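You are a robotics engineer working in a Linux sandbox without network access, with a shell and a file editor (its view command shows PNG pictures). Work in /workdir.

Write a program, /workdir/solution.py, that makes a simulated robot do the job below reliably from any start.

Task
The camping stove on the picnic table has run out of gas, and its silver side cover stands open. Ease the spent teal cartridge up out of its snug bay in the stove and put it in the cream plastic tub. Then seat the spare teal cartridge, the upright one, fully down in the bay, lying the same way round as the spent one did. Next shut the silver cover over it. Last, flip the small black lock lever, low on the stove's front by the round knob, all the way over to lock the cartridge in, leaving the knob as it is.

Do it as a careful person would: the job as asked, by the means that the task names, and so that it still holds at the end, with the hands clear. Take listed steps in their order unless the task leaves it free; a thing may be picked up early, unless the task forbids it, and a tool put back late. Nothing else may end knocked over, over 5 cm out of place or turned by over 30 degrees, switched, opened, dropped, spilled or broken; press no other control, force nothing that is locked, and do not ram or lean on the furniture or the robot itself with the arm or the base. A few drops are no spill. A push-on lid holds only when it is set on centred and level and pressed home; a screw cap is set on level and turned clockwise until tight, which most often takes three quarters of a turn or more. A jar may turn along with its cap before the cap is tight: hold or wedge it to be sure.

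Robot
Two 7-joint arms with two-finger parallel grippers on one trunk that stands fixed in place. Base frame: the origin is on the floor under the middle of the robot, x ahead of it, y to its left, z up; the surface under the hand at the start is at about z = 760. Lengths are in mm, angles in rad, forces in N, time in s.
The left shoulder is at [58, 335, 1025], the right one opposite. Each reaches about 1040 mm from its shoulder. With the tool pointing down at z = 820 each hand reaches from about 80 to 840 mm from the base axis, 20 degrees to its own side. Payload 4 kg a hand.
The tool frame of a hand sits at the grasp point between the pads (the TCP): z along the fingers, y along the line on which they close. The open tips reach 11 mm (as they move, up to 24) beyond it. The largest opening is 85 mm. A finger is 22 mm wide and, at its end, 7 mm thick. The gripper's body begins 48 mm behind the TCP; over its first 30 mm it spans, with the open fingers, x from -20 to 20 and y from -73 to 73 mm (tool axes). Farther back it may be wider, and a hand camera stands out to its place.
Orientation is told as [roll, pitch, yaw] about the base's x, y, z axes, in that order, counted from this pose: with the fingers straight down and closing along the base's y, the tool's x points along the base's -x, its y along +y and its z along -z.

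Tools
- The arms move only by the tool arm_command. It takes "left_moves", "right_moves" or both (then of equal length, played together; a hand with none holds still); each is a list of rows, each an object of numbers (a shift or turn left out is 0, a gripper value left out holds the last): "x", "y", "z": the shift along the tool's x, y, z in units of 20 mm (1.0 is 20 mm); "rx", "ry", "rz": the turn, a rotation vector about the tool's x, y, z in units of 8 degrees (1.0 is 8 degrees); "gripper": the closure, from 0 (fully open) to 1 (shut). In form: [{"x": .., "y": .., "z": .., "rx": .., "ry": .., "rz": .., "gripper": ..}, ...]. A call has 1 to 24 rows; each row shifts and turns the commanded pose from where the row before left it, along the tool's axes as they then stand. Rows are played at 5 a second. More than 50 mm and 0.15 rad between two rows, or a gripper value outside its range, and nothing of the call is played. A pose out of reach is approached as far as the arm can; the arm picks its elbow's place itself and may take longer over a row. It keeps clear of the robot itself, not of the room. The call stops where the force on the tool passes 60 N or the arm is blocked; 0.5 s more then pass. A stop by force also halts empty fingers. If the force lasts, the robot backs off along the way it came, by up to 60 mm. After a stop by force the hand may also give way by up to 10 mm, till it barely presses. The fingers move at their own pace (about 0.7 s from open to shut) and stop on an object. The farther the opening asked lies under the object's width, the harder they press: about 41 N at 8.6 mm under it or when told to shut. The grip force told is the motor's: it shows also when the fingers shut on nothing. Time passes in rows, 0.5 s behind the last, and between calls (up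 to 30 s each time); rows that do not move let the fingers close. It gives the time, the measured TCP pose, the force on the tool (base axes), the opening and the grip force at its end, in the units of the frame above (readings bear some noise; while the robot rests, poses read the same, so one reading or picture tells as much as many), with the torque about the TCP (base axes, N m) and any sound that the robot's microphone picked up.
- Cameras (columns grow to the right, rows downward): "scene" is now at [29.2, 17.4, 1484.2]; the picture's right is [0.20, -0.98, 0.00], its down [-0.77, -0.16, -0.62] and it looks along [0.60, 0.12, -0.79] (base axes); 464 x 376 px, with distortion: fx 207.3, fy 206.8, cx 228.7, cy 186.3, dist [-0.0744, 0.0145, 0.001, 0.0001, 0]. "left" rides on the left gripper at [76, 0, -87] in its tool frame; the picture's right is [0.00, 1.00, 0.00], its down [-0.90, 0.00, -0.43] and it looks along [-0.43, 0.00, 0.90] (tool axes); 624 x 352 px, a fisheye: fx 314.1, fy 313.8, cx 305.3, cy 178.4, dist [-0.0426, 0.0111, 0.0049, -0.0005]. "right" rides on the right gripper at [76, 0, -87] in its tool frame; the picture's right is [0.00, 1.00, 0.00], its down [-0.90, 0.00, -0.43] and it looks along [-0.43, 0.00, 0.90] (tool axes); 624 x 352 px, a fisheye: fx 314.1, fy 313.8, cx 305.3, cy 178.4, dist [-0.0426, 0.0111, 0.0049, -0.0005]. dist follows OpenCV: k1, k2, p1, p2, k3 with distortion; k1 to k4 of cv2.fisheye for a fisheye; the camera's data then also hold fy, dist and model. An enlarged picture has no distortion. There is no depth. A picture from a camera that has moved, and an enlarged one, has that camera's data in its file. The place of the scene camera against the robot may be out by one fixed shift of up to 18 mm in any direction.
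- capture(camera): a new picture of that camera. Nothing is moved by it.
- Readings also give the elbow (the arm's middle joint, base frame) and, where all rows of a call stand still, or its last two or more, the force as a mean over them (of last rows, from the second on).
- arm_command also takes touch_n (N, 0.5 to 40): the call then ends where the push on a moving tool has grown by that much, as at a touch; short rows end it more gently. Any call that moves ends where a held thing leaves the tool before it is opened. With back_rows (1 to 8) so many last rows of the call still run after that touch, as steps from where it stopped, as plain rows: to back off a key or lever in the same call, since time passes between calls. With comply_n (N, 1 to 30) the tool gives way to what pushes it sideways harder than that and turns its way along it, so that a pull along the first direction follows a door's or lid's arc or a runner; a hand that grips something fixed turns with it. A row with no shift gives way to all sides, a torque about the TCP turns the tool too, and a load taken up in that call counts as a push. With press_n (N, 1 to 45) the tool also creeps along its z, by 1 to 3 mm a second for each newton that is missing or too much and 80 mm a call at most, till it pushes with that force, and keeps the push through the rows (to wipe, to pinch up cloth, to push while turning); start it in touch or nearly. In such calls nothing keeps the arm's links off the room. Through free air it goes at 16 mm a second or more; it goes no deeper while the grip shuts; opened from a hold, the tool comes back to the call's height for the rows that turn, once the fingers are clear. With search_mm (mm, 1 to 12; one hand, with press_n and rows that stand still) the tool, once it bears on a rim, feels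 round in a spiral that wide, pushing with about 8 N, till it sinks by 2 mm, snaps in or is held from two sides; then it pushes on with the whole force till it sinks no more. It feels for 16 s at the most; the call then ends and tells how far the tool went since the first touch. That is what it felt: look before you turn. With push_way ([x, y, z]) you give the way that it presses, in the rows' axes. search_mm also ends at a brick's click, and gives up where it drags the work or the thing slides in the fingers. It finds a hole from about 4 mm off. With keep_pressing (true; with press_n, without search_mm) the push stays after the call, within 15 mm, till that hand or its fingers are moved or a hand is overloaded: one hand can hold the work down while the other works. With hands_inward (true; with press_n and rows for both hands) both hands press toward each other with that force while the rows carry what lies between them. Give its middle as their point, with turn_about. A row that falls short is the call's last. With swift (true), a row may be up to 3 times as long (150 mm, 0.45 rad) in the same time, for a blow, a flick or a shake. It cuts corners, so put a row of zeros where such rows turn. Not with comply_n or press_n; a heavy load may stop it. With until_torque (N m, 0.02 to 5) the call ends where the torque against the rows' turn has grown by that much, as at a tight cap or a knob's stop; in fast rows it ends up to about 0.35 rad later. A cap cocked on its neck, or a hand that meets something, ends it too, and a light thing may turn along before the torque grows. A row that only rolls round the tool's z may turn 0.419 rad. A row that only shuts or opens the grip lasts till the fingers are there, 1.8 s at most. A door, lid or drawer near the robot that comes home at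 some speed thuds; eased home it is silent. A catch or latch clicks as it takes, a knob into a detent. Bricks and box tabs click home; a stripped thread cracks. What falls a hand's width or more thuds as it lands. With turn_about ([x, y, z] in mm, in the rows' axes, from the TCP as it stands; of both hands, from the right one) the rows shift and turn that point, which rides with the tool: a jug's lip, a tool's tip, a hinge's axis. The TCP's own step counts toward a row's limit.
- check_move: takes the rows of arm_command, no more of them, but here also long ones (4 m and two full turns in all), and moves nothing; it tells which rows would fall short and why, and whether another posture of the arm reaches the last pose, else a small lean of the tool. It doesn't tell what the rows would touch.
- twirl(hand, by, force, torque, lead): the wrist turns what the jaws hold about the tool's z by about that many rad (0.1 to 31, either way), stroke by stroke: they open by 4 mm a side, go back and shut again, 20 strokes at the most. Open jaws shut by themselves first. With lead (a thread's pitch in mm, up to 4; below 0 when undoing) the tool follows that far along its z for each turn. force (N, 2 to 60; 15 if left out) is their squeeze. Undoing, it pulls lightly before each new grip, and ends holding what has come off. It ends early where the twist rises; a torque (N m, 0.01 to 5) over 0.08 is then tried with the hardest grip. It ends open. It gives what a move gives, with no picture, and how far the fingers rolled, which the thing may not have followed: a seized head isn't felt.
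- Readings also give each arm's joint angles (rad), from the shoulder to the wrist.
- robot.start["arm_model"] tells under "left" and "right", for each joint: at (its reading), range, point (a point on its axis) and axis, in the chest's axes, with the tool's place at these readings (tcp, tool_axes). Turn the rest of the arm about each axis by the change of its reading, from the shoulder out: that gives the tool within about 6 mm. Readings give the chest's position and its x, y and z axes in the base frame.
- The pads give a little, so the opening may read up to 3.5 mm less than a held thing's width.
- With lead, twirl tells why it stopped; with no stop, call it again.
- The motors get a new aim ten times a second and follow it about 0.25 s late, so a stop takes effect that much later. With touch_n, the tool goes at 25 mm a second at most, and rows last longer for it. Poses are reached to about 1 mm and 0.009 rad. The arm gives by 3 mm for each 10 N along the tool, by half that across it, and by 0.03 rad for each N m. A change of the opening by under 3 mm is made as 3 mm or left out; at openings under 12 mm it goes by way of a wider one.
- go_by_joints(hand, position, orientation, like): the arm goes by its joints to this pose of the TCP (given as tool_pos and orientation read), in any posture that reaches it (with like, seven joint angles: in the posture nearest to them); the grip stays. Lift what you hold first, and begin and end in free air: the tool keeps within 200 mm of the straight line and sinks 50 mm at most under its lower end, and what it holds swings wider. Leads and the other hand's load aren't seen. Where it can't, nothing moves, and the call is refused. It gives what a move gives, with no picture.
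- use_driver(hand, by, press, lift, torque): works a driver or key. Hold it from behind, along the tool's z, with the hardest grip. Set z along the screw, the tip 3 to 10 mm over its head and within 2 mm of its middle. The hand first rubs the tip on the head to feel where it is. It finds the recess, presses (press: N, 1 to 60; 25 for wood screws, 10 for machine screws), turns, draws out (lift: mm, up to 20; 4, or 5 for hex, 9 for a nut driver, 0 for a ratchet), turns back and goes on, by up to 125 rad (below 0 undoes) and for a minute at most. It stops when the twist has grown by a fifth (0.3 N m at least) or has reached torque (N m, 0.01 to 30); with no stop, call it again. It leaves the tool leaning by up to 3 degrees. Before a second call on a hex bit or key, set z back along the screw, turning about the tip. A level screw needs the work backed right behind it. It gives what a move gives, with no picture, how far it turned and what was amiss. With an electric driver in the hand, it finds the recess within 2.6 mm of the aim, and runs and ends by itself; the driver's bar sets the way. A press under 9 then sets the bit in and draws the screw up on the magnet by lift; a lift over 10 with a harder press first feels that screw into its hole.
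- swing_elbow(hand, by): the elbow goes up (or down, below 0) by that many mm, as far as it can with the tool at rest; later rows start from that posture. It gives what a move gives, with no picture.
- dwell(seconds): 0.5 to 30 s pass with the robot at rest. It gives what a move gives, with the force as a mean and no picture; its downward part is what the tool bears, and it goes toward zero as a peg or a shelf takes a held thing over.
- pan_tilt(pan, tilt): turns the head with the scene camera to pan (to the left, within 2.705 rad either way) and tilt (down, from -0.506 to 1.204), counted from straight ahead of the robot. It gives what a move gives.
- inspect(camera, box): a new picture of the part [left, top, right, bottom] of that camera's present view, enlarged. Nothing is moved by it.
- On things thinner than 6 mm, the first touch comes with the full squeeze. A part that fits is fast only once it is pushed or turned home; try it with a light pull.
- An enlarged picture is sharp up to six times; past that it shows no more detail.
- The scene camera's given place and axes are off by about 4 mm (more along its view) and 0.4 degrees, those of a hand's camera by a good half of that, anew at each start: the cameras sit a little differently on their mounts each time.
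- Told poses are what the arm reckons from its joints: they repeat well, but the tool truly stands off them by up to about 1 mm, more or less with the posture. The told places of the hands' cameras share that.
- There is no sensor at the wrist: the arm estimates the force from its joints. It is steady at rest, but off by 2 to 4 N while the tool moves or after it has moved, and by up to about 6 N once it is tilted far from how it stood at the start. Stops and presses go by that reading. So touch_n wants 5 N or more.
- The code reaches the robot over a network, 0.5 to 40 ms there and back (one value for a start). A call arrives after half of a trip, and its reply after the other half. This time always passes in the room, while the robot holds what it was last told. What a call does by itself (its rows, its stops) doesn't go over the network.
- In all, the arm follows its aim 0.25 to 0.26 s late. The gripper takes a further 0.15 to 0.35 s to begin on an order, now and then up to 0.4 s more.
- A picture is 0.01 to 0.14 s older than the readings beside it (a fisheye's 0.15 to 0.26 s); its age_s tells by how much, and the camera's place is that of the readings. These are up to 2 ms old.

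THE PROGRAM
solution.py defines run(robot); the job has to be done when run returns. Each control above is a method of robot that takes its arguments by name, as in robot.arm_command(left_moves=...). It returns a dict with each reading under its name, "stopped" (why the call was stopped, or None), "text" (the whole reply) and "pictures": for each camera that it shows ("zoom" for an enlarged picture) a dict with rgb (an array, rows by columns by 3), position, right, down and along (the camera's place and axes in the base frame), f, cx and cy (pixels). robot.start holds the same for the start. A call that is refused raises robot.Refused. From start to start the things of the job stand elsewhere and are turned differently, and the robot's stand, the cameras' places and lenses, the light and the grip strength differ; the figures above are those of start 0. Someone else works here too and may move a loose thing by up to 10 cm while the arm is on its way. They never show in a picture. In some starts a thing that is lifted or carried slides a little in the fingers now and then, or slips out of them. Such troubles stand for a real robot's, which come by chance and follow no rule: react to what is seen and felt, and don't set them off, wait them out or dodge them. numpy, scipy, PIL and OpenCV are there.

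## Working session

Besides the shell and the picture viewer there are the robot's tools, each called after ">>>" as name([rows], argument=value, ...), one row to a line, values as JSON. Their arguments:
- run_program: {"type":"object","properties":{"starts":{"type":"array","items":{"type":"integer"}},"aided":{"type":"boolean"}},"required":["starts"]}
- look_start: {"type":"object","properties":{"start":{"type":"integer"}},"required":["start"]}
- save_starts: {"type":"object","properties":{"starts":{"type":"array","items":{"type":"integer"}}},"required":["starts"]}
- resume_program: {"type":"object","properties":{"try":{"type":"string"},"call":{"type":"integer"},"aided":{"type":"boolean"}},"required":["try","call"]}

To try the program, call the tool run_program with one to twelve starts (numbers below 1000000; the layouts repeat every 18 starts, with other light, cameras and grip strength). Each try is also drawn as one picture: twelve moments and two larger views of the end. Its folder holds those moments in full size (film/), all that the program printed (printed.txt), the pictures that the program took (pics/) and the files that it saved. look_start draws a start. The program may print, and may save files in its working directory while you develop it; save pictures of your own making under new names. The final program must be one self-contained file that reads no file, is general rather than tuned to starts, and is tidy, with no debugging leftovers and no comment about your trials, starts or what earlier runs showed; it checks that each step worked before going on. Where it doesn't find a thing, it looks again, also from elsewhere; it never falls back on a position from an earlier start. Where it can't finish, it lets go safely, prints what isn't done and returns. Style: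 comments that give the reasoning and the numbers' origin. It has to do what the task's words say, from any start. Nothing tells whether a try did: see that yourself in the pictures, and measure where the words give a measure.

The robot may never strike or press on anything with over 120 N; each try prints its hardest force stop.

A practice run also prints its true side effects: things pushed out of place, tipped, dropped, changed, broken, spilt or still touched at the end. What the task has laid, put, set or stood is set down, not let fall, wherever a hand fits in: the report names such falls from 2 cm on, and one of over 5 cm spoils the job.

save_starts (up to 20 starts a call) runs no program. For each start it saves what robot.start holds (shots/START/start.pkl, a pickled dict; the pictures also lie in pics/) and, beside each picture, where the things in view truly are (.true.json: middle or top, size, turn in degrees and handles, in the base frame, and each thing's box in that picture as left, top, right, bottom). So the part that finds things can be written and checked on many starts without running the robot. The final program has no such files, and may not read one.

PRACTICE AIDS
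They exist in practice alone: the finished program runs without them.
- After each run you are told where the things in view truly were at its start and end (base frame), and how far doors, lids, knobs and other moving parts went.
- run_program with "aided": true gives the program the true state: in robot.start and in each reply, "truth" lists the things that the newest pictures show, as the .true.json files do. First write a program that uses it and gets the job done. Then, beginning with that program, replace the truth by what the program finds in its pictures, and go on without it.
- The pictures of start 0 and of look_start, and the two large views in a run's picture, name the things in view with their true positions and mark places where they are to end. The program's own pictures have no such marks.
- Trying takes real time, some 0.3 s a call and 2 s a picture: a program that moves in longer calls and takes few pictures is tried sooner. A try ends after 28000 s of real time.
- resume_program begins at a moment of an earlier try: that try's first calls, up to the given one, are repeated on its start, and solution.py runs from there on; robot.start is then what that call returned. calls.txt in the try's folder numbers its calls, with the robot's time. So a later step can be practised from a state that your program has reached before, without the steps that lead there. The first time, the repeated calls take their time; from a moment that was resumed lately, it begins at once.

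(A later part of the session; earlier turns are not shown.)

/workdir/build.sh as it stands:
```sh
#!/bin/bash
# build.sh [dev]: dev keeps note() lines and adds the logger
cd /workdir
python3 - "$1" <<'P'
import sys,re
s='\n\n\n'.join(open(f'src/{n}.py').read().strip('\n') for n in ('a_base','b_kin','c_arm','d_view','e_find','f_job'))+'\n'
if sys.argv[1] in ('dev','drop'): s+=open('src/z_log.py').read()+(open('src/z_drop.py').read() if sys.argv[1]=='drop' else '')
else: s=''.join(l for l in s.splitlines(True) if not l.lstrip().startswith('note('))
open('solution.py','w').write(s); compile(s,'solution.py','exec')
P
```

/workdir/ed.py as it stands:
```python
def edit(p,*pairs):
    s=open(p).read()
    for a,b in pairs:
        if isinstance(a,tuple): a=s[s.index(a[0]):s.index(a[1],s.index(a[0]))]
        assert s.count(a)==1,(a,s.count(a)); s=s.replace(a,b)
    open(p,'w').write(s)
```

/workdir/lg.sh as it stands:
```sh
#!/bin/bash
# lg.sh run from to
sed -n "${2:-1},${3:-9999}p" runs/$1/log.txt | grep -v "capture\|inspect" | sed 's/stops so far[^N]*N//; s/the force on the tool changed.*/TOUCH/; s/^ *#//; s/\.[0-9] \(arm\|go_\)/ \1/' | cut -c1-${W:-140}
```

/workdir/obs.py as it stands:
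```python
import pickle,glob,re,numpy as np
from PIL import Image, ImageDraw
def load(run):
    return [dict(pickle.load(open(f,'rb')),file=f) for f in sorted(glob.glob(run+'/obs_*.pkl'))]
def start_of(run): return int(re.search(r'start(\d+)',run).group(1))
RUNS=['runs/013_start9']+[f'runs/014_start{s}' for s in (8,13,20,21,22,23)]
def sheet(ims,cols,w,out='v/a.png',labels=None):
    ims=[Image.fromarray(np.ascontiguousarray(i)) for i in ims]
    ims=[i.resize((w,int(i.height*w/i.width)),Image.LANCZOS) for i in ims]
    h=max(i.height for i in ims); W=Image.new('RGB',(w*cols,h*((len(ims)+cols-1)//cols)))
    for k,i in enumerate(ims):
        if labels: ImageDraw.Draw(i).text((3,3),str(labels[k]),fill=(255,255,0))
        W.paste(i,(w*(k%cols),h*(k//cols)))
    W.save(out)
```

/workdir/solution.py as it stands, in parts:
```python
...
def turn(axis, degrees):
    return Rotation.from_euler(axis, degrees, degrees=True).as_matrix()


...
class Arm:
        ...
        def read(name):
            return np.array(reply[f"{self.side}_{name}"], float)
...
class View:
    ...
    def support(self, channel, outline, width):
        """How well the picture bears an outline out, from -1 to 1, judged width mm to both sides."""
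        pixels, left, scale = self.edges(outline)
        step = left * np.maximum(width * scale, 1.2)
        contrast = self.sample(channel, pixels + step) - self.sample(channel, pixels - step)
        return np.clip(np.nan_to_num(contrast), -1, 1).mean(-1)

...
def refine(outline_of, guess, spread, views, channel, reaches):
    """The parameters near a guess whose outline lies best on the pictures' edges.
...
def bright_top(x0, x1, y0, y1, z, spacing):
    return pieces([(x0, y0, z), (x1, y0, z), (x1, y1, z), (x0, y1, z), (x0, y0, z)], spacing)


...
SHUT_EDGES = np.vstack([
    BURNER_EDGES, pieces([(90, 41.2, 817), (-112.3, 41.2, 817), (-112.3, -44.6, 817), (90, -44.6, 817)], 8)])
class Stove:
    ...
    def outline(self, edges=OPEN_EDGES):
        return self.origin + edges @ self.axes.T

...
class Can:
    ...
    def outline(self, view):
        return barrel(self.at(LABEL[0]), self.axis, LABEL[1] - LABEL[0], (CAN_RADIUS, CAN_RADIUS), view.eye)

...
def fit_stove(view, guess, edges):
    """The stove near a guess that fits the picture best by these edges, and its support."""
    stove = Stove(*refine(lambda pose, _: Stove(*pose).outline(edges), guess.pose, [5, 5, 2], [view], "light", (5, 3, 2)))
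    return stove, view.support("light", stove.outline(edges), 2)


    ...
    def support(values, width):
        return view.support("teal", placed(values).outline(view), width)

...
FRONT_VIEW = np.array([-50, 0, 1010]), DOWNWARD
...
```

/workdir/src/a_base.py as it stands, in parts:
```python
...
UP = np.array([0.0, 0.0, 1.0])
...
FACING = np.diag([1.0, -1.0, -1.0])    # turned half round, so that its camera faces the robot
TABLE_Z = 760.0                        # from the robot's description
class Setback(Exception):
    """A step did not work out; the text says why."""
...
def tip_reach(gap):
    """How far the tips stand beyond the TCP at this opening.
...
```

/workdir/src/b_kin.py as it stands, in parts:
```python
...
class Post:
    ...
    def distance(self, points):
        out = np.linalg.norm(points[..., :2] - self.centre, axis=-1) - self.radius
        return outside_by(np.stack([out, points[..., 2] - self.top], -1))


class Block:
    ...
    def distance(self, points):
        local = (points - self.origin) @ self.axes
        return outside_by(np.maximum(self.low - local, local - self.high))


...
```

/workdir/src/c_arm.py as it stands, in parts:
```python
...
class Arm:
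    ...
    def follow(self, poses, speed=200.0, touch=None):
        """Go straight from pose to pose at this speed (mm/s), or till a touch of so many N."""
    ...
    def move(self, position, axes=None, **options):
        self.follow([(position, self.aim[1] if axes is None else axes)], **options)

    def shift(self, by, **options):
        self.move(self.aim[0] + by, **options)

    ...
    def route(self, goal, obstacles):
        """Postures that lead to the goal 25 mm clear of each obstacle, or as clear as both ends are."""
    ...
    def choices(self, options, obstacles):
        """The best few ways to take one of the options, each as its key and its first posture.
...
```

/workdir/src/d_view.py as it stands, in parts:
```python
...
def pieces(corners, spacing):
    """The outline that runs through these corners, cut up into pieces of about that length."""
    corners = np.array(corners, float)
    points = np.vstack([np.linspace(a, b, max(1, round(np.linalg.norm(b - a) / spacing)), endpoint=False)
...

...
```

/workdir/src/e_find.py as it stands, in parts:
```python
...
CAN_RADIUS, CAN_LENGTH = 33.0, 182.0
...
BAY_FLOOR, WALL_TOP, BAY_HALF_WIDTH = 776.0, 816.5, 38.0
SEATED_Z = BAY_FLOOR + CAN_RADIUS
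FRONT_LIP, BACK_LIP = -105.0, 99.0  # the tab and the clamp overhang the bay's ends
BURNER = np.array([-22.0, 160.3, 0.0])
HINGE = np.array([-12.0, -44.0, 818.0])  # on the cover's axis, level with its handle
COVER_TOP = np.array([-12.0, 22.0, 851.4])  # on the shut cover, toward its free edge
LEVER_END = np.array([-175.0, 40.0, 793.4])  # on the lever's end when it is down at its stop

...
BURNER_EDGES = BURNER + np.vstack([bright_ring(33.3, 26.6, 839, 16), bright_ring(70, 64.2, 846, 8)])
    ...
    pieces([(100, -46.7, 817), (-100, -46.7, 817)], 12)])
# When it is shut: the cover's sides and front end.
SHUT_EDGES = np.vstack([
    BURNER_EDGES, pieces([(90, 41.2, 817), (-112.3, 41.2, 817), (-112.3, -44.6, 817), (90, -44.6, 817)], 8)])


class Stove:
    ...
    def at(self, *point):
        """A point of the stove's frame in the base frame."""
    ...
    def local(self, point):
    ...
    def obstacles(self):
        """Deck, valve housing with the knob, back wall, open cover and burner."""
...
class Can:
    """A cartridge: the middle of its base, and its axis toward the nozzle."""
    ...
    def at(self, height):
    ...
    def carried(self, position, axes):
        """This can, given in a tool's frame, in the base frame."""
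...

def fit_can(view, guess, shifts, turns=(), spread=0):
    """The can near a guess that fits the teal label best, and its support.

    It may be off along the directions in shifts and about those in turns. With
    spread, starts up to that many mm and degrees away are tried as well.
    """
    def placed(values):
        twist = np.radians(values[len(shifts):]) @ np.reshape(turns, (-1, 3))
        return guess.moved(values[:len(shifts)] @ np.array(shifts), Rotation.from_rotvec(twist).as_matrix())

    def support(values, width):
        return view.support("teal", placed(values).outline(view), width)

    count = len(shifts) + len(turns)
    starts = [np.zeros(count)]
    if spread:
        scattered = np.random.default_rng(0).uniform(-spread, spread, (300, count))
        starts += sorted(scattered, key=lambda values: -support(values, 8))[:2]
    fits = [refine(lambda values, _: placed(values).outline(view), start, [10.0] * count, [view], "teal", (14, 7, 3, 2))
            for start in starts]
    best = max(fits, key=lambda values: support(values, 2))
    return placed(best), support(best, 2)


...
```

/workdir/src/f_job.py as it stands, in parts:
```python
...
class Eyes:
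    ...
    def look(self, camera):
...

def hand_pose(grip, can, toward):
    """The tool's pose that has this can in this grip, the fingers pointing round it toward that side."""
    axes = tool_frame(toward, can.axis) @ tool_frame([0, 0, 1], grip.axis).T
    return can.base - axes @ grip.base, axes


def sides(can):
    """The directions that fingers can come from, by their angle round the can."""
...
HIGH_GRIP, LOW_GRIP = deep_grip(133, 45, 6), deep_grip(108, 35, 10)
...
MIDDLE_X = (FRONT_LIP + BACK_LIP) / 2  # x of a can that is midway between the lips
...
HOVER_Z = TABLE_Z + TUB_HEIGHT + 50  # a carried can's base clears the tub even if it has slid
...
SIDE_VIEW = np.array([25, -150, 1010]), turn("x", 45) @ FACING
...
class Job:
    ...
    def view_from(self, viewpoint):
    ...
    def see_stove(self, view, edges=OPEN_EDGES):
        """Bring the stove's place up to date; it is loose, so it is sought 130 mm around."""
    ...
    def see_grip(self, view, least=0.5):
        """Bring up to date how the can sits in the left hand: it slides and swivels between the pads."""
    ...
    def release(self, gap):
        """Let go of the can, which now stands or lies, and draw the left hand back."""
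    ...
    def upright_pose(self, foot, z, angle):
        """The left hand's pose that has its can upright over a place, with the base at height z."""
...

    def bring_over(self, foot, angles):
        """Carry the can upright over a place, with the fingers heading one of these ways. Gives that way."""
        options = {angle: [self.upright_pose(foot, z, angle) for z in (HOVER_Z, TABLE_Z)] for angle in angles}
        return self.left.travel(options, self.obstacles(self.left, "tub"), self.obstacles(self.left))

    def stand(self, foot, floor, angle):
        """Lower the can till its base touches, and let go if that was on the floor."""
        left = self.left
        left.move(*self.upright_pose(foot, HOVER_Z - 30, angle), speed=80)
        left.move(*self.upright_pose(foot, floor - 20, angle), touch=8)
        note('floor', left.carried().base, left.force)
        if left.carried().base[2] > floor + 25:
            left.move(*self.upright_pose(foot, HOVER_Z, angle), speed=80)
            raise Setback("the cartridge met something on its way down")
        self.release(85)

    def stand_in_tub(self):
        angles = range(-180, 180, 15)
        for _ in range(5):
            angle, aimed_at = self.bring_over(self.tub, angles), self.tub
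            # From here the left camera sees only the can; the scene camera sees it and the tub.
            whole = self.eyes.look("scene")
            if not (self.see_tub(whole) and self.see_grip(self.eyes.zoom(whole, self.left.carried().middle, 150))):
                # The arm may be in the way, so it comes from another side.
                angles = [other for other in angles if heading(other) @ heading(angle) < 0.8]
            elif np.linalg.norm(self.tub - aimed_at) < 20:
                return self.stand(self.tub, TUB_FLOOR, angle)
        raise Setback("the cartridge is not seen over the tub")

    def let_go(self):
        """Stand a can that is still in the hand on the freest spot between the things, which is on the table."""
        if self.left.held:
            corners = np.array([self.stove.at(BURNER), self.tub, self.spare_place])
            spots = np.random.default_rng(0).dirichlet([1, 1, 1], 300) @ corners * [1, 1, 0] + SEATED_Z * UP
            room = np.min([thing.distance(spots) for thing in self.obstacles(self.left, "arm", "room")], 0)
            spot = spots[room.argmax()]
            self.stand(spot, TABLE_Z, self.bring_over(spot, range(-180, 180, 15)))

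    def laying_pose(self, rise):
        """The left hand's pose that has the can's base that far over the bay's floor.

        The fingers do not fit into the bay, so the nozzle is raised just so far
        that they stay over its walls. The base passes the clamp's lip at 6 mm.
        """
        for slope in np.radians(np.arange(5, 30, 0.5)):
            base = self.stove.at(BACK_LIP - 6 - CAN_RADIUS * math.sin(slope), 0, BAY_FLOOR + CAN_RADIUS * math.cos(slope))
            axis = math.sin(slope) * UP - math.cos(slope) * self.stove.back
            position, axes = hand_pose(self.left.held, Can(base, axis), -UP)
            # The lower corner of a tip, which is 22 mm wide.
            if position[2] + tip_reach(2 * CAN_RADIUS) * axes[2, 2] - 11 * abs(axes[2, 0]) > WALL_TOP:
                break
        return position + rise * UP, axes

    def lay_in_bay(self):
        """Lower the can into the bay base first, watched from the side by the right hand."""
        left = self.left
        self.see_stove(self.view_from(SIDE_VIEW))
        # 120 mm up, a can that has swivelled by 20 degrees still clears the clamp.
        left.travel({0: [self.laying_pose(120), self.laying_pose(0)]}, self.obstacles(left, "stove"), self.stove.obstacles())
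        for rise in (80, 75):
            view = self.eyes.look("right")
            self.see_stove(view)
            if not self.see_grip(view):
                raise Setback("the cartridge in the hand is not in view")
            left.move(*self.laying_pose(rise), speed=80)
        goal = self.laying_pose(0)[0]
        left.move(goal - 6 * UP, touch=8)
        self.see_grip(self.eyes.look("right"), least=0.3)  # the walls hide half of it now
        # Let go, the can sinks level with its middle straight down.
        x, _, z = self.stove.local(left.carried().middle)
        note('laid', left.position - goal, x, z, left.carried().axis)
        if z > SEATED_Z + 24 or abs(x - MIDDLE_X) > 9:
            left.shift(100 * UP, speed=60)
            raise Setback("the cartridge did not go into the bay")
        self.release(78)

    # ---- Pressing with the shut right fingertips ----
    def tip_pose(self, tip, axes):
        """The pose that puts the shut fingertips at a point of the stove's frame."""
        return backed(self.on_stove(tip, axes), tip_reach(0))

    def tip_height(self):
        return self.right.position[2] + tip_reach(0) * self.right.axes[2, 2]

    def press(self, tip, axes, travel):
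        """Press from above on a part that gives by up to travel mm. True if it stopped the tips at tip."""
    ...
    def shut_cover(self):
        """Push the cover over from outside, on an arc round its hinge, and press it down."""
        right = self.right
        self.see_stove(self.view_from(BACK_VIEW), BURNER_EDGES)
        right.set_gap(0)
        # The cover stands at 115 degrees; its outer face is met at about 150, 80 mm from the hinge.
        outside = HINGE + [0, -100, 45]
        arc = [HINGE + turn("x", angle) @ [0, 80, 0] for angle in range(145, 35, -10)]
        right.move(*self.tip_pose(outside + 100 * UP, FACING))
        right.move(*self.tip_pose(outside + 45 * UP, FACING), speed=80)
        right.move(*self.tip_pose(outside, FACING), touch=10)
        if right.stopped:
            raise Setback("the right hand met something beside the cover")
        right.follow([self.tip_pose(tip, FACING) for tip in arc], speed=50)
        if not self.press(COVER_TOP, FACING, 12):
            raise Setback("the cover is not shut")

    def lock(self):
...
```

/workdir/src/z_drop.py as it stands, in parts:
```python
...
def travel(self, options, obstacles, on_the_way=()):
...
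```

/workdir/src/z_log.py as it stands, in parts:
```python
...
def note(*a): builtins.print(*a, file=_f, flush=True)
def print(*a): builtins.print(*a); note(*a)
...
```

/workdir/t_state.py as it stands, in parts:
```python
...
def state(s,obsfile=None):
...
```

```bash
cd /workdir; cat src/d_view.py | sed -n 1,140p
```

```text
# ---------------------------------------------------------------------------
# Pictures, and fitting outlines to them. An outline is an array (pieces x 2 x 3)
# of short straight pieces of a thing's edges. Seen from the camera, each piece
# has the brighter (or the more teal) side on its left.
# ---------------------------------------------------------------------------
class View:
    def __init__(self, picture):
        self.axes = np.array([picture[name] for name in ("right", "down", "along")], float)
        self.eye = np.array(picture["position"], float)
        self.focal = np.array([picture["f"], picture.get("fy", picture["f"])])
        self.middle = np.array([picture["cx"], picture["cy"]])
        self.fisheye = picture.get("model") == "fisheye"
        self.dist = np.array(picture.get("dist", np.zeros(5)), float)
        red, green, blue = cv2.split(cv2.GaussianBlur(np.asarray(picture["rgb"], np.float32), (0, 0), 0.7))
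        self.size = np.array(red.shape[::-1])
        # The channels are scaled so that a plain edge is a step of about 1. In a
        # washed-out picture the steps are only as high as there is room below white.
        grey = (red + green + blue) / 3
        dark, middling = np.percentile(grey, [25, 60])
        self.light = grey / (0.4 * max(20, min(middling, 255 - dark)))
        self.teal = (np.minimum(green, blue) - red) / np.clip((255 - dark) / 5, 8, 25)
        self.red = (red - np.maximum(green, blue)) / 40
        self.brass = (np.minimum(red, green) - blue) / 50

    def bend(self, flat):
        """The lens: ideal picture coordinates to distorted ones."""
        r = np.linalg.norm(flat, axis=-1, keepdims=True) + 1e-9
        if self.fisheye:
            angle = np.arctan(r)
            return flat * angle / r * np.polyval([*self.dist[::-1], 1], angle ** 2)
        # The tangential terms move no pixel by more than half of one.
        return flat * np.polyval([self.dist[1], self.dist[0], 1], r ** 2)

    def project(self, points):
        local = (points - self.eye) @ self.axes.T
        return self.bend(local[..., :2] / np.maximum(local[..., 2:], 1e-3)) * self.focal + self.middle

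    def on_level(self, pixels, z):
        """The points at height z that these pixels show."""
        flat = wanted = (pixels - self.middle) / self.focal
        for _ in range(30):
            flat = flat + wanted - self.bend(flat)
        rays = np.concatenate([flat, np.ones_like(flat[..., :1])], -1) @ self.axes
        return self.eye + rays * (z - self.eye[2]) / np.minimum(rays[..., 2:], -1e-3)

    def sample(self, channel, pixels):
        """A channel's values at these pixels; not a number outside the picture."""
        return ndimage.map_coordinates(getattr(self, channel), np.moveaxis(pixels, -1, 0)[::-1],
                                       order=1, cval=np.nan)

    def at(self, channel, points):
        return np.nan_to_num(self.sample(channel, self.project(points)))

    def blobs(self, channel):
        """The pixels of each patch where a colour channel is over 1, with gaps such as print closed."""
        mask = (getattr(self, channel) > 1).astype(np.uint8)
        size = 2 * round(self.focal[0] / 250) + 1
        count, labels = cv2.connectedComponents(cv2.morphologyEx(mask, cv2.MORPH_CLOSE, np.ones((size, size))))
        return [np.argwhere(labels == k)[:, ::-1].astype(float) for k in range(1, count)]

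    def edges(self, outline):
        """For each piece: its pixel, the way to its left side, and the pixels to a mm there."""
        ends = self.project(outline)
        along = unit(ends[..., 1, :] - ends[..., 0, :] + 1e-9)
        scale = self.focal[0] / np.linalg.norm(outline[..., 0, :] - self.eye, axis=-1, keepdims=True)
        return ends.mean(-2), along[..., ::-1] * [1, -1], scale

    def support(self, channel, outline, width):
        """How well the picture bears an outline out, from -1 to 1, judged width mm to both sides."""
        pixels, left, scale = self.edges(outline)
        step = left * np.maximum(width * scale, 1.2)
        contrast = self.sample(channel, pixels + step) - self.sample(channel, pixels - step)
        return np.clip(np.nan_to_num(contrast), -1, 1).mean(-1)

    def snap(self, channel, outline, reach):
        """Each piece's steepest edge within reach mm: its pixel, its direction and a weight."""
        pixels, left, scale = self.edges(outline)
        offsets = np.maximum(reach * scale, 2.0) * np.linspace(-1, 1, 41)
        line = pixels[:, None] + offsets[..., None] * left[:, None]
        rise = np.nan_to_num(self.sample(channel, line + left[:, None]) - self.sample(channel, line - left[:, None]))
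        # Of two like edges the nearer one is meant.
        best = (rise * (1 - 0.4 * np.linspace(-1, 1, 41) ** 2)).argmax(1)
        rows = np.arange(len(best))
        return line[rows, best], left, np.clip(2 * rise[rows, best], 0, 1) * (best % 40 > 0)


def refine(outline_of, guess, spread, views, channel, reaches):
    """The parameters near a guess whose outline lies best on the pictures' edges.

    outline_of(parameters, view) is the outline; spread is how far each parameter
    may well be off. Hidden pieces snap to wrong edges, hence the robust loss.
    """
    guess = best = np.array(guess, float)
    for reach in reaches:
        found = [view.snap(channel, outline_of(best, view), reach) for view in views]

        def misses(parameters):
            parts = [(parameters - guess) / spread * 0.5]
            for view, (pixels, left, weight) in zip(views, found):
                model, _, scale = view.edges(outline_of(parameters, view))
                parts.append(weight * ((model - pixels) * left).sum(1) / scale[:, 0])
            return np.concatenate(parts)

        best = least_squares(misses, best, loss="cauchy", f_scale=reach / 4, x_scale=spread, max_nfev=12).x
    return best


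def pieces(corners, spacing):
    """The outline that runs through these corners, cut up into pieces of about that length."""
    corners = np.array(corners, float)
    points = np.vstack([np.linspace(a, b, max(1, round(np.linalg.norm(b - a) / spacing)), endpoint=False)
                        for a, b in zip(corners, corners[1:])] + [corners[-1]])
    return np.stack([points[:-1], points[1:]], 1)


def polygon(centre, radius, sides):
    """The corners of a level regular polygon, counter-clockwise; radius is that of its sides."""
    angles = (np.arange(sides + 1) + 0.5) * 360 / sides
    return [centre + radius / math.cos(math.pi / sides) * heading(a) for a in angles]


def barrel(base, axis, length, radii, eye, hollow=False):
    """The outline of a cylinder's or cone's side as seen from eye.

    With hollow, the far half of its top rim counts instead of the near one.
    """
    ahead = (eye - base) @ axis
    out = eye - base - ahead * axis
    cone_at_eye = radii[0] + (radii[1] - radii[0]) * ahead / length
    edge = math.acos(np.clip(cone_at_eye / np.linalg.norm(out), -0.95, 0.95))
    out = unit(out)
    shares, ones = np.linspace(0, 1, 16, endpoint=False), np.ones(16)
    top_sweep = 2 * math.pi - 2 * edge if hollow else -2 * edge
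    angles = np.concatenate([edge * (2 * shares - 1), edge * ones, edge + top_sweep * shares, -edge * ones, [-edge]])
    heights = np.concatenate([0 * ones, shares, ones, 1 - shares, [0]])[:, None]
    points = (base + heights * length * axis + (radii[0] + (radii[1] - radii[0]) * heights)
              * (np.outer(np.cos(angles), out) + np.outer(np.sin(angles), np.cross(axis, out))))
    return np.stack([points[:-1], points[1:]], 1)
```

```bash
cd /workdir; ./build.sh dev; cat > t_cov.py <<'E'
src=open('solution.py').read().split('# ---- development')[0]; exec(src); note=lambda *a:0
from obs import *
import sys,re,glob
for r in sorted(glob.glob('runs/02[3-8]_start*')):
    try: o=load(r)[-1]
    except: continue
    if 'Done.' not in open(r+'/printed.txt').read(): continue
    v=View(o['pic'])
    rd=o['rd']; p=np.array(rd['right_tool_pos']); yaw=np.degrees(rd['right_orientation'][2])
    g=Stove(*(p[:2]-(turn('z',yaw)@FRONT_VIEW[0])[:2]),yaw)
    st,sup=fit_stove(v,g,SHUT_EDGES)
    W=lambda a,_: st.outline(bright_top(a[0],a[1],a[3],a[2],857,3))
    f=refine(W,[-81,-62,-7.4,3.5],[5,5,5,5],[v],'light',(5,3,2))
    print(r[5:],round(sup,2),f.round(1),round((f[2]+f[3])/2,1),round(v.support('light',W(f,0),2),2))
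E
python3 t_cov.py
```

```text
Traceback (most recent call last):
  File "/workdir/t_cov.py", line 13, in <module>
    f=refine(W,[-81,-62,-7.4,3.5],[5,5,5,5],[v],'light',(5,3,2))
  File "<string>", line 501, in refine
  File "<string>", line 498, in misses
ValueError: operands could not be broadcast together with shapes (22,2) (20,2) 
```

```bash
cd /workdir; python3 - <<'E'
s=open('t_cov.py').read()
s=s.replace("W=lambda a,_: st.outline(bright_top(a[0],a[1],a[3],a[2],857,3))","U=bright_top(0,1,1,0,857,0.2)\n    W=lambda a,_: st.outline(U*[a[1]-a[0],a[3]-a[2],1]+[a[0],a[2],0])")
open('t_cov.py','w').write(s)
E
python3 t_cov.py
```

```text
023_start0 0.89 [-81.3 -61.8  -7.2   4.5] -1.4 1.0
023_start1 0.89 [-80.9 -61.3  -7.3   4. ] -1.7 1.0
023_start10 0.76 [-81.5 -62.9  -5.9   5. ] -0.4 1.0
023_start6 0.86 [-81.6 -62.1  -7.1   4.6] -1.2 1.0
023_start7 0.89 [-81.6 -61.9  -7.2   4.5] -1.4 1.0
025_start11 0.82 [-81.4 -61.9  -6.5   5.3] -0.6 1.0
025_start13 0.89 [-80.8 -61.8  -7.3   4.3] -1.5 1.0
025_start14 0.89 [-80.5 -61.1  -8.4   3.3] -2.6 1.0
025_start15 0.92 [-81.  -61.6  -7.2   3.7] -1.7 1.0
025_start16 0.87 [-81.2 -61.4  -6.8   4.6] -1.1 1.0
025_start17 0.9 [-81.3 -61.1  -7.7   4. ] -1.8 1.0
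025_start26 0.82 [-81.6 -62.7  -6.2   5.2] -0.5 1.0
025_start27 0.9 [-81.3 -61.8  -7.    4.5] -1.3 1.0
025_start3 0.84 [-81.7 -62.2  -6.7   5. ] -0.9 1.0
025_start8 0.8 [-81.2 -62.5  -6.4   5.3] -0.6 1.0
025_start9 0.82 [-81.1 -62.2  -6.4   4.7] -0.8 1.0
026_start12 0.91 [-81.2 -61.7  -7.4   4.2] -1.6 1.0
026_start28 0.92 [-80.8 -61.4  -7.6   4.2] -1.7 1.0
026_start29 0.84 [-81.8 -62.3  -6.7   5.1] -0.8 1.0
026_start31 0.9 [-81.  -61.5  -7.2   4.4] -1.4 1.0
026_start33 0.9 [-81.  -61.6  -7.4   4.2] -1.6 1.0
028_start104 0.88 [-80.2 -61.6  -7.2   4.5] -1.3 1.0
028_start105 0.9 [-81.7 -62.2  -7.2   4.5] -1.3 1.0
028_start107 0.86 [-80.3 -61.5  -7.2   4. ] -1.6 1.0
028_start108 0.9 [-81.3 -61.7  -7.7   4. ] -1.8 1.0
028_start109 0.83 [-80.8 -61.3 -10.9   1. ] -5.0 1.0
028_start110 0.88 [-80.8 -61.3  -7.3   4.4] -1.4 1.0
028_start111 0.8 [-81.7 -62.9  -5.9   5.1] -0.4 1.0
028_start112 0.78 [-82.  -62.4  -6.    5. ] -0.5 1.0
028_start113 0.86 [-81.1 -61.7  -6.8   4.4] -1.2 1.0
028_start114 0.81 [-81.4 -62.7  -5.8   5.2] -0.3 1.0
028_start115 0.9 [-81.2 -61.   -7.8   3.9] -1.9 1.0
```

```bash
cd /workdir; python3 - <<'E'
s=open('t_cov.py').read()
s=s[:s.index("    U=")]+'''    SIDES=SHUT_EDGES[len(BURNER_EDGES):]
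    st2,sup2=fit_stove(v,st,SIDES)
    WIN=bright_top(-81.2,-61.7,4.4,-7.3,857,3)
    H=np.array([0,-44,818.])
    W=lambda a,_: st2.outline(H+(WIN-H)@turn('x',a[0]).T)
    f=refine(W,[0],[10],[v],'light',(7,3,2))
    print(r[5:],round(sup,2),round(sup2,2),(st2.pose-st.pose).round(1),f.round(1),round(v.support('light',W(f,0),2),2))
'''
open('t_cov.py','w').write(s)
E
python3 t_cov.py
```

```text
023_start0 0.89 0.92 [-0.1 -0.1  0. ] [-0.3] 1.0
023_start1 0.89 0.92 [-0.2 -0.2  0.2] [-0.2] 1.0
023_start10 0.76 0.91 [ 0.1  0.9 -0.3] [0.] 1.0
023_start6 0.86 0.91 [ 0.3  0.  -0.1] [-0.2] 1.0
023_start7 0.89 0.92 [ 0.1 -0.2  0. ] [-0.4] 1.0
025_start11 0.82 0.9 [ 0.1  0.5 -0.2] [-0.2] 1.0
025_start13 0.89 0.92 [ 0.  -0.1  0. ] [-0.1] 1.0
025_start14 0.89 0.91 [ 0.2 -0.  -0. ] [1.7] 1.0
025_start15 0.92 0.92 [-0.2 -0.1  0.1] [0.2] 1.0
025_start16 0.87 0.89 [ 0.1  0.  -0. ] [-0.4] 1.0
025_start17 0.9 0.92 [-0.  -0.1  0. ] [0.3] 1.0
025_start26 0.82 0.9 [ 0.5  0.6 -0.2] [-0.3] 1.0
025_start27 0.9 0.92 [ 0.  -0.1  0. ] [-0.5] 1.0
025_start3 0.84 0.91 [ 0.2  0.2 -0.1] [-0.5] 1.0
025_start8 0.8 0.9 [ 0.2  0.9 -0.3] [0.5] 1.0
025_start9 0.82 0.91 [ 0.1  0.2 -0.1] [-0.4] 1.0
026_start12 0.91 0.92 [-0.1 -0.1  0. ] [-0.] 1.0
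026_start28 0.92 0.92 [-0.1 -0.1  0. ] [0.2] 1.0
026_start29 0.84 0.91 [ 0.3  0.1 -0.1] [-0.6] 1.0
026_start31 0.9 0.91 [-0.  -0.1  0. ] [-0.2] 1.0
026_start33 0.9 0.91 [-0.1 -0.1  0.1] [-0.] 1.0
028_start104 0.88 0.92 [-0.4 -0.2  0.2] [-0.7] 1.0
028_start105 0.9 0.92 [-0.3 -0.1  0.1] [-0.5] 1.0
028_start107 0.86 0.92 [-0.1 -0.5  0.1] [-0.5] 1.0
028_start108 0.9 0.92 [-0.4 -0.   0.1] [0.4] 1.0
028_start109 0.83 0.9 [ 0.2  0.2 -0.1] [5.2] 1.0
028_start110 0.88 0.92 [-0.   0.1  0.1] [0.1] 1.0
028_start111 0.8 0.89 [ 0.4  0.5 -0.2] [-0.5] 1.0
028_start112 0.78 0.89 [ 0.1  0.7 -0.3] [0.1] 1.0
028_start113 0.86 0.91 [ 0.1  0.  -0.1] [-0.2] 1.0
028_start114 0.81 0.9 [ 0.2  0.7 -0.3] [-0.3] 1.0
028_start115 0.9 0.92 [-0.2 -0.1  0.1] [0.4] 1.0
```

```bash
cd /workdir; cat src/b_kin.py | sed -n 1,133p; W=150 ./lg.sh 028_start106 150 175; python3 -c "print(106%18)"
```

```text
# ---------------------------------------------------------------------------
# Postures and clearance. The robot keeps clear of itself but not of the room,
# so every long move is first tried on a model of the arm made of balls.
# ---------------------------------------------------------------------------
# Balls (x, y, z, radius; tool frame) round the hand: the open fingers and the
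# body as described, the hand camera, and the wide housing behind it.
HAND_BALLS = np.array([
    [0, 45, 2, 13], [0, -45, 2, 13], [0, 52, -25, 15], [0, -52, -25, 15],
    [0, 52, -60, 22], [0, -52, -60, 22], [0, 0, -66, 22], [0, 0, -112, 40],
    [82, 0, -97, 24], [56, 25, -155, 27], [56, -25, -155, 27],
    [0, 0, -165, 46], [0, 0, -215, 46], [0, 0, -265, 48], [0, 0, -310, 55]], float)
LINK_RADIUS = 55.0  # upper arm and forearm, with their joint housings


class Chain:
    """One arm's kinematics. All methods work on many postures at once."""

    def __init__(self, start, side):
        model = start["arm_model"][side]
        chest, chest_axes = np.array(start["chest position"]), np.array(start["chest axes"])
        self.read_at = np.array(model["at"])
        self.low, self.high = np.array(model["range"]).T
        self.points = chest + np.array(model["point"] + [model["tcp"]]) @ chest_axes
        self.axes = unit(np.array(model["axis"]) @ chest_axes)
        self.tool = Rotation.from_matrix((np.array(model["tool_axes"]) @ chest_axes).T).as_matrix()
        # With all joints at zero the arm stands straight up, its axes in turn along z and y.
        points, axes, tool = (a[0] for a in self.forward(np.zeros((1, 7))))
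        self.signs = np.sign([axes[i, 1 if i % 2 else 2] for i in range(7)])
        self.shoulder = np.append(points[0, :2], points[1, 2])
        self.upper, self.fore, self.hand = np.diff(points[[1, 3, 5, 7], 2])
        self.tool_at_zero = tool

    def forward(self, q):
        """A point on each joint's axis and the TCP, the joints' axes, the tool's axes."""
        spin = np.tile(np.eye(3), (len(q), 1, 1))
        points, axes = [np.tile(self.points[0], (len(q), 1))], []
        for i in range(7):
            axes.append(spin @ self.axes[i])
            spin = spin @ Rotation.from_rotvec(np.outer(q[:, i] - self.read_at[i], self.axes[i])).as_matrix()
            points.append(points[-1] + spin @ (self.points[i + 1] - self.points[i]))
        return np.stack(points, 1), np.stack(axes, 1), spin @ self.tool

    def solve(self, q, position, axes):
        """The postures nearest to q that reach a pose, and which of them got there."""
        for _ in range(6):
            points, joint_axes, tool = self.forward(q)
            twist = Rotation.from_matrix(axes @ tool.transpose(0, 2, 1)).as_rotvec()
            error = np.hstack([(position - points[:, 7]) / self.hand, twist])
            swing = np.cross(joint_axes, points[:, 7:] - points[:, :7]) / self.hand
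            jacobian = np.concatenate([swing, joint_axes], 2)
            square = jacobian.transpose(0, 2, 1) @ jacobian + 1e-3 * np.eye(6)
            q = q + np.clip((jacobian @ np.linalg.solve(square, error[..., None]))[..., 0], -0.3, 0.3)
        return q, np.linalg.norm(error, axis=1) < 0.005

    def postures(self, position, axes):
        """Rough postures for a pose: the elbow swung to either side, the wrist bent either way."""
        to_wrist = position - self.hand * axes[:, 2] - self.shoulder
        span = np.linalg.norm(to_wrist)
        along = (span ** 2 + self.upper ** 2 - self.fore ** 2) / (2 * span)
        if abs(along) >= self.upper:
            return np.zeros((0, 7))
        line = to_wrist / span
        side = unit(np.cross(UP, line))
        found = []
        for swing in np.radians(np.arange(-75, 76, 15)):
            out = math.cos(swing) * np.cross(line, side) + math.sin(swing) * side
            to_elbow = along * line + math.sqrt(self.upper ** 2 - along ** 2) * out
            for bend in (1, -1):
                frame, q = np.eye(3), []
                for link, way in ((to_elbow, 1), (to_wrist - to_elbow, 1), (axes[:, 2], bend)):
                    x, y, z = frame.T @ link
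                    q += [math.atan2(way * y, way * x), way * math.atan2(math.hypot(x, y), z)]
                    frame = frame @ Rotation.from_euler("ZY", q[-2:]).as_matrix()
                roll = frame.T @ axes @ self.tool_at_zero.T
                found.append(q + [math.atan2(roll[1, 0], roll[0, 0])])
        return np.array(found) * self.signs

    def slack(self, q):
        """How far (rad) each posture is from a joint's limit or a stretched elbow."""
        return np.minimum(np.minimum(q - self.low, self.high - q).min(1), q[:, 3] - 0.15)

    def balls(self, q, load):
        """Centres (postures x balls x 3) and radii of balls round the arm and its load."""
        points, _, tool = self.forward(q)
        on_tool = np.vstack([HAND_BALLS, load])
        centres = [points[:, 7:] + on_tool[:, :3] @ tool.transpose(0, 2, 1)]
        for first, last, shares in ((1, 3, (0.6, 0.8)), (3, 5, (0.0, 0.2, 0.4, 0.6, 0.8))):
            centres += [(points[:, first] * (1 - s) + points[:, last] * s)[:, None] for s in shares]
        return np.concatenate(centres, 1), np.append(on_tool[:, 3], [LINK_RADIUS] * 7)


class Post:
    """An upright cylinder that is to be kept clear of."""

    def __init__(self, centre, radius, top):
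        self.centre, self.radius, self.top = np.array(centre[:2], float), radius, top

    def distance(self, points):
        out = np.linalg.norm(points[..., :2] - self.centre, axis=-1) - self.radius
        return outside_by(np.stack([out, points[..., 2] - self.top], -1))


class Block:
    """A box that is to be kept clear of, from low to high in a frame of its own."""

    def __init__(self, low, high, origin=np.zeros(3), axes=np.eye(3)):
        self.low, self.high, self.origin, self.axes = np.array(low), np.array(high), origin, axes

    def distance(self, points):
        local = (points - self.origin) @ self.axes
        return outside_by(np.maximum(self.low - local, local - self.high))


class Balls:
    """A can or the other arm, as something to keep clear of."""

    def __init__(self, centres, radii):
        self.centres, self.radii = centres, radii

    def distance(self, points):
        return (np.linalg.norm(points[..., None, :] - self.centres, axis=-1) - self.radii).min(-1)

    def hide(self, points, eye):
        """Which of these points lie behind the balls, as seen from eye."""
        rays = unit(points - eye)[:, None]
        return (np.linalg.norm(np.cross(rays, self.centres - eye), axis=-1) < self.radii).any(-1)


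def outside_by(excess):
    """Signed distance to a solid, from how far a point is beyond each of its faces."""
    return np.linalg.norm(np.maximum(excess, 0), axis=-1) + np.minimum(excess.max(-1), 0)


122 177 arm l 508.6 -7.3 908.1 o -1 -70 1 F -0.4 -0.2 -0.7 gap 65.3 21
123 178 arm l 509.4 -7.2 893.3 o -1 -70 1 F 1.4 0.6 2.8 gap 65.3 21  TOUCH
grip [-6.35  0.   44.15] 84.8 0.86 was [-8.19 -0.   44.25]
laid [ 0.05 -0.11 60.02] -3.567930194748127 883.9619627865272 [-0.97 -0.    0.26]
126 182 arm l 507.4 -7.8 992.0 o -1 -70 1 F 0.1 -0.5 -4.9 gap 65.3 21
Setback: the cartridge did not go into the bay.
stove [-0.46 -0.3   0.15] 0.69 93
Setback: the left arm finds no free way.
stove [ 0.05  0.02 -0.11] 0.68 94
Setback: the left arm finds no free way.
Setback: the left arm finds no free way.
Setback: the left arm finds no free way.
Setback: the left arm finds no free way.
Setback: the left arm finds no free way.
Setback: the left arm finds no free way.
Setback: the left arm finds no free way.
Setback: the left arm finds no free way.
131 187 go_ l 656.1 142.6 1116.7 o -45 -26 94 F 0.4 0.3 -3.0 gap 65.3 21
132 190 go_ l 520.0 507.0 1110.3 o -26 -12 154 F 1.6 -0.2 -0.6 gap 65.3 21
133 192 go_ l 330.2 619.9 1150.0 o 0 0 -150 F 1.2 0.7 -3.2 gap 65.3 21
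134 195 go_ r 329.1 -620.1 1150.4 o 0 0 150 F 1.3 1.9 1.2 gap 85.2 0
Not done: seat the spare cartridge; shut the cover; flip the lock lever.
16
```

```bash
cd /workdir; cat > t5.py <<'E'
exec(open('t_state.py').read())
import glob
J=state(16,sorted(glob.glob('runs/028_start106/obs_*.pkl'))[-1])
L=J.left; ax=turn('y',84.8)@[1,0,0]; L.held=Can(np.array([-6.35,0,44.15])-91*ax,ax); J.in_hand='spare'
J.cans['spent']=Can(J.tub+764*UP,UP)
corners=np.array([J.stove.at(BURNER),J.tub,J.spare_place])
spots=np.random.default_rng(0).dirichlet([1,1,1],300)@corners*[1,1,0]+SEATED_Z*UP
room=np.min([t.distance(spots) for t in J.obstacles(L,'arm','room')],0)
spot=spots[room.argmax()]; print(corners,spot,room.max())
opts={a:[J.upright_pose(spot,z,a) for z in (HOVER_Z,TABLE_Z)] for a in range(-180,180,15)}
print(opts[0])
ch=L.choices(opts,J.obstacles(L,'tub')); print(len(ch))
for k,q in ch[:3]:
    print(k,q,L.route(q,J.obstacles(L,'tub')+J.obstacles(L)))
E
python3 t5.py
```

```text
[[535.  152.3   0. ]
 [549.  407.    0. ]
 [744.  434.  760. ]] [737.97 426.76 809.  ] 104.00436280057926
[(array([ 740.3 ,  426.76, 1070.54]), array([[ 1.  ,  0.  ,  0.09],
       [ 0.  , -1.  ,  0.  ],
       [ 0.09,  0.  , -1.  ]])), (array([740.3 , 426.76, 895.54]), array([[ 1.  ,  0.  ,  0.09],
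       [ 0.  , -1.  ,  0.  ],
       [ 0.09,  0.  , -1.  ]]))]
0
```

```bash
cd /workdir; cat ed.py; python3 - <<'E'
from ed import edit
edit('src/e_find.py',
('''HINGE = np.array([-12.0, -44.0, 818.0])  # on the cover's axis, level with its handle
COVER_TOP = np.array([-12.0, 22.0, 851.4])  # on the shut cover, toward its free edge
''','''HINGE = np.array([-12.0, -44.0, 818.0])  # on the cover's axis, level with its handle
COVER_TOP = np.array([50.0, 12.0, 855.5])  # on the shut cover, where a finger cannot catch under the handle
'''),
('''# When it is shut: the cover's sides and front end.
SHUT_EDGES = np.vstack([
    BURNER_EDGES, pieces([(90, 41.2, 817), (-112.3, 41.2, 817), (-112.3, -44.6, 817), (90, -44.6, 817)], 8)])
''','''# When it is shut: the cover's sides and front end, and round the dark window in its crown.
COVER_EDGES = pieces([(90, 41.2, 817), (-112.3, 41.2, 817), (-112.3, -44.6, 817), (90, -44.6, 817)], 8)
SHUT_EDGES = np.vstack([BURNER_EDGES, COVER_EDGES])
WINDOW_EDGES = bright_top(-81.2, -61.7, -7.3, 4.4, 857, 3)[:, ::-1]
'''),
('''def fit_can(view, guess, shifts''','''def cover_is_shut(view, stove):
    """For each degree that the cover is ajar, its window is seen 0.7 mm aside of the middle between its sides."""
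    stove = fit_stove(view, stove, COVER_EDGES)[0]

    def window(angle, _):
        return stove.outline(HINGE + (WINDOW_EDGES - HINGE) @ turn("x", angle[0]).T)

    angle = refine(window, [0], [10], [view], "light", (7, 3, 2))
    note('cover', angle, view.support("light", window(angle, view), 2))
    return angle[0] < 2 and view.support("light", window(angle, view), 2) > 0.4


def fit_can(view, guess, shifts'''))
edit('src/f_job.py',
('''def hand_pose(grip, can, toward):''','''def lean_of(grip):
    return math.degrees(math.atan2(-grip.axis[2], grip.axis[0]))


def swivelled(grip, by):
    """A grip after the can has turned by so many degrees about the middle of the pads."""
    pads, spin = np.array([0, 0, 8]), turn("y", by)
    return grip.carried(pads - spin @ pads, spin)


def hand_pose(grip, can, toward):'''),
(('    def bring_over(self, foot, angles):','    def stand(self, foot, floor, angle):'),
'''    def bring_over(self, feet, angles):
        """Carry the can upright over one of these places, with the fingers heading one of these ways. Gives both."""
        options = {(tuple(foot), angle): [self.upright_pose(foot, z, angle) for z in (HOVER_Z, TABLE_Z)]
                   for foot in feet for angle in angles}
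        return self.left.travel(options, self.obstacles(self.left, "tub"), self.obstacles(self.left))

'''),
('''            angle, aimed_at = self.bring_over(self.tub, angles), self.tub
''','''            aimed_at, angle = self.bring_over([self.tub], angles)
'''),
(('    def let_go(self):','    # ---- Pressing with'),
'''    def let_go(self):
        """Stand a can that is still in the hand on a free spot between the things, which is on the table."""
        if self.left.held:
            corners = np.array([self.stove.at(BURNER), self.tub, self.spare_place])
            spots = np.random.default_rng(0).dirichlet([1, 1, 1], 300) @ corners * [1, 1, 0] + SEATED_Z * UP
            room = np.min([thing.distance(spots) for thing in self.obstacles(self.left, "arm", "room")], 0)
            spot, angle = self.bring_over(spots[room >= min(CAN_RADIUS + 20, room.max())][:12], range(-180, 180, 30))
            self.stand(spot, TABLE_Z, angle)

    def laying_pose(self, grip, steeper=0):
        """The left hand's pose that has the can's base on the bay's floor.

        The fingers do not fit into the bay, so the nozzle is raised just so far that they
        stay over its walls, or by so many degrees more. The base passes the clamp's lip at 6 mm.
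        """
        def pose_at(degrees):
            sin, cos = math.sin(math.radians(degrees)), math.cos(math.radians(degrees))
            base = self.stove.at(BACK_LIP - 6 - CAN_RADIUS * sin, 0, BAY_FLOOR + CAN_RADIUS * cos)
            return hand_pose(grip, Can(base, sin * UP - cos * self.stove.back), -UP)

        for slope in np.arange(5, 30, 0.5):
            position, axes = pose_at(slope)
            # The lower corner of a tip, which is 22 mm wide.
            if position[2] + tip_reach(2 * CAN_RADIUS) * axes[2, 2] - 11 * abs(axes[2, 0]) > WALL_TOP:
                break
        return pose_at(slope + steeper)

    def laying_poses(self, *rises):
        """The way down into the bay: with the base that high over its floor, then on it, then with the can laid.

        A can that has swung down between the pads cannot be laid by tilting the hand, whose camera
        would meet the valve housing. It is set down steeper, and the floor swivels it back.
        """
        grip = self.left.held
        swing = max(0, lean_of(grip) - lean_of(LOW_GRIP) - 3)
        position, axes = self.laying_pose(grip, steeper=0.55 * swing)
        return [(position + rise * UP, axes) for rise in (*rises, 0)] + [self.laying_pose(swivelled(grip, -swing))]

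    def lay_in_bay(self):
        """Lower the can into the bay base first, watched from the side by the right hand."""
        left = self.left
        self.see_stove(self.view_from(SIDE_VIEW))
        # 120 mm up, a can that has swung down unseen still clears the clamp.
        left.travel({0: self.laying_poses(120)}, self.obstacles(left, "stove"), self.stove.obstacles())
        for rise in (80, 75):
            view = self.eyes.look("right")
            self.see_stove(view)
            if not self.see_grip(view):
                raise Setback("the cartridge in the hand is not in view")
            left.move(*self.laying_poses(rise)[0], speed=80)
        landing, (goal, axes) = self.laying_poses()
        left.follow([landing, (goal - 6 * UP, axes)], speed=25, touch=10)
        left.held = swivelled(left.held, min(0, lean_of(LOW_GRIP) + 3 - lean_of(left.held)))
        self.see_grip(self.eyes.look("right"), least=0.3)  # the walls hide half of it now
        # Let go, the can sinks level with its middle straight down.
        x, _, z = self.stove.local(left.carried().middle)
        note('laid', left.position - goal, x, z, left.carried().axis)
        if z > SEATED_Z + 24 or abs(x - MIDDLE_X) > 9:
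            left.shift(100 * UP, speed=60)
            raise Setback("the cartridge did not go into the bay")
        self.release(78)

'''),
('''        if not self.press(COVER_TOP, FACING, 12):
            raise Setback("the cover is not shut")
''','''        right.follow([self.tip_pose(tip + 50 * UP, FACING) for tip in (arc[-1], COVER_TOP)], speed=80)
        self.press(COVER_TOP, FACING, 25)
        view = self.view_from(FRONT_VIEW)
        self.see_stove(view, SHUT_EDGES)
        if not cover_is_shut(view, self.stove):
            raise Setback("the cover is not shut")
'''))
E
grep -n "laying_pose\|bring_over" t_*.py
```

```text
def edit(p,*pairs):
    s=open(p).read()
    for a,b in pairs:
        if isinstance(a,tuple): a=s[s.index(a[0]):s.index(a[1],s.index(a[0]))]
        assert s.count(a)==1,(a,s.count(a)); s=s.replace(a,b)
    open(p,'w').write(s)
t_reach.py:28:    out+='LAY '+tr(L,{0:[J.laying_pose(120),J.laying_pose(0)]},J.obstacles(L,'stove'),J.stove.obstacles())[1]
```

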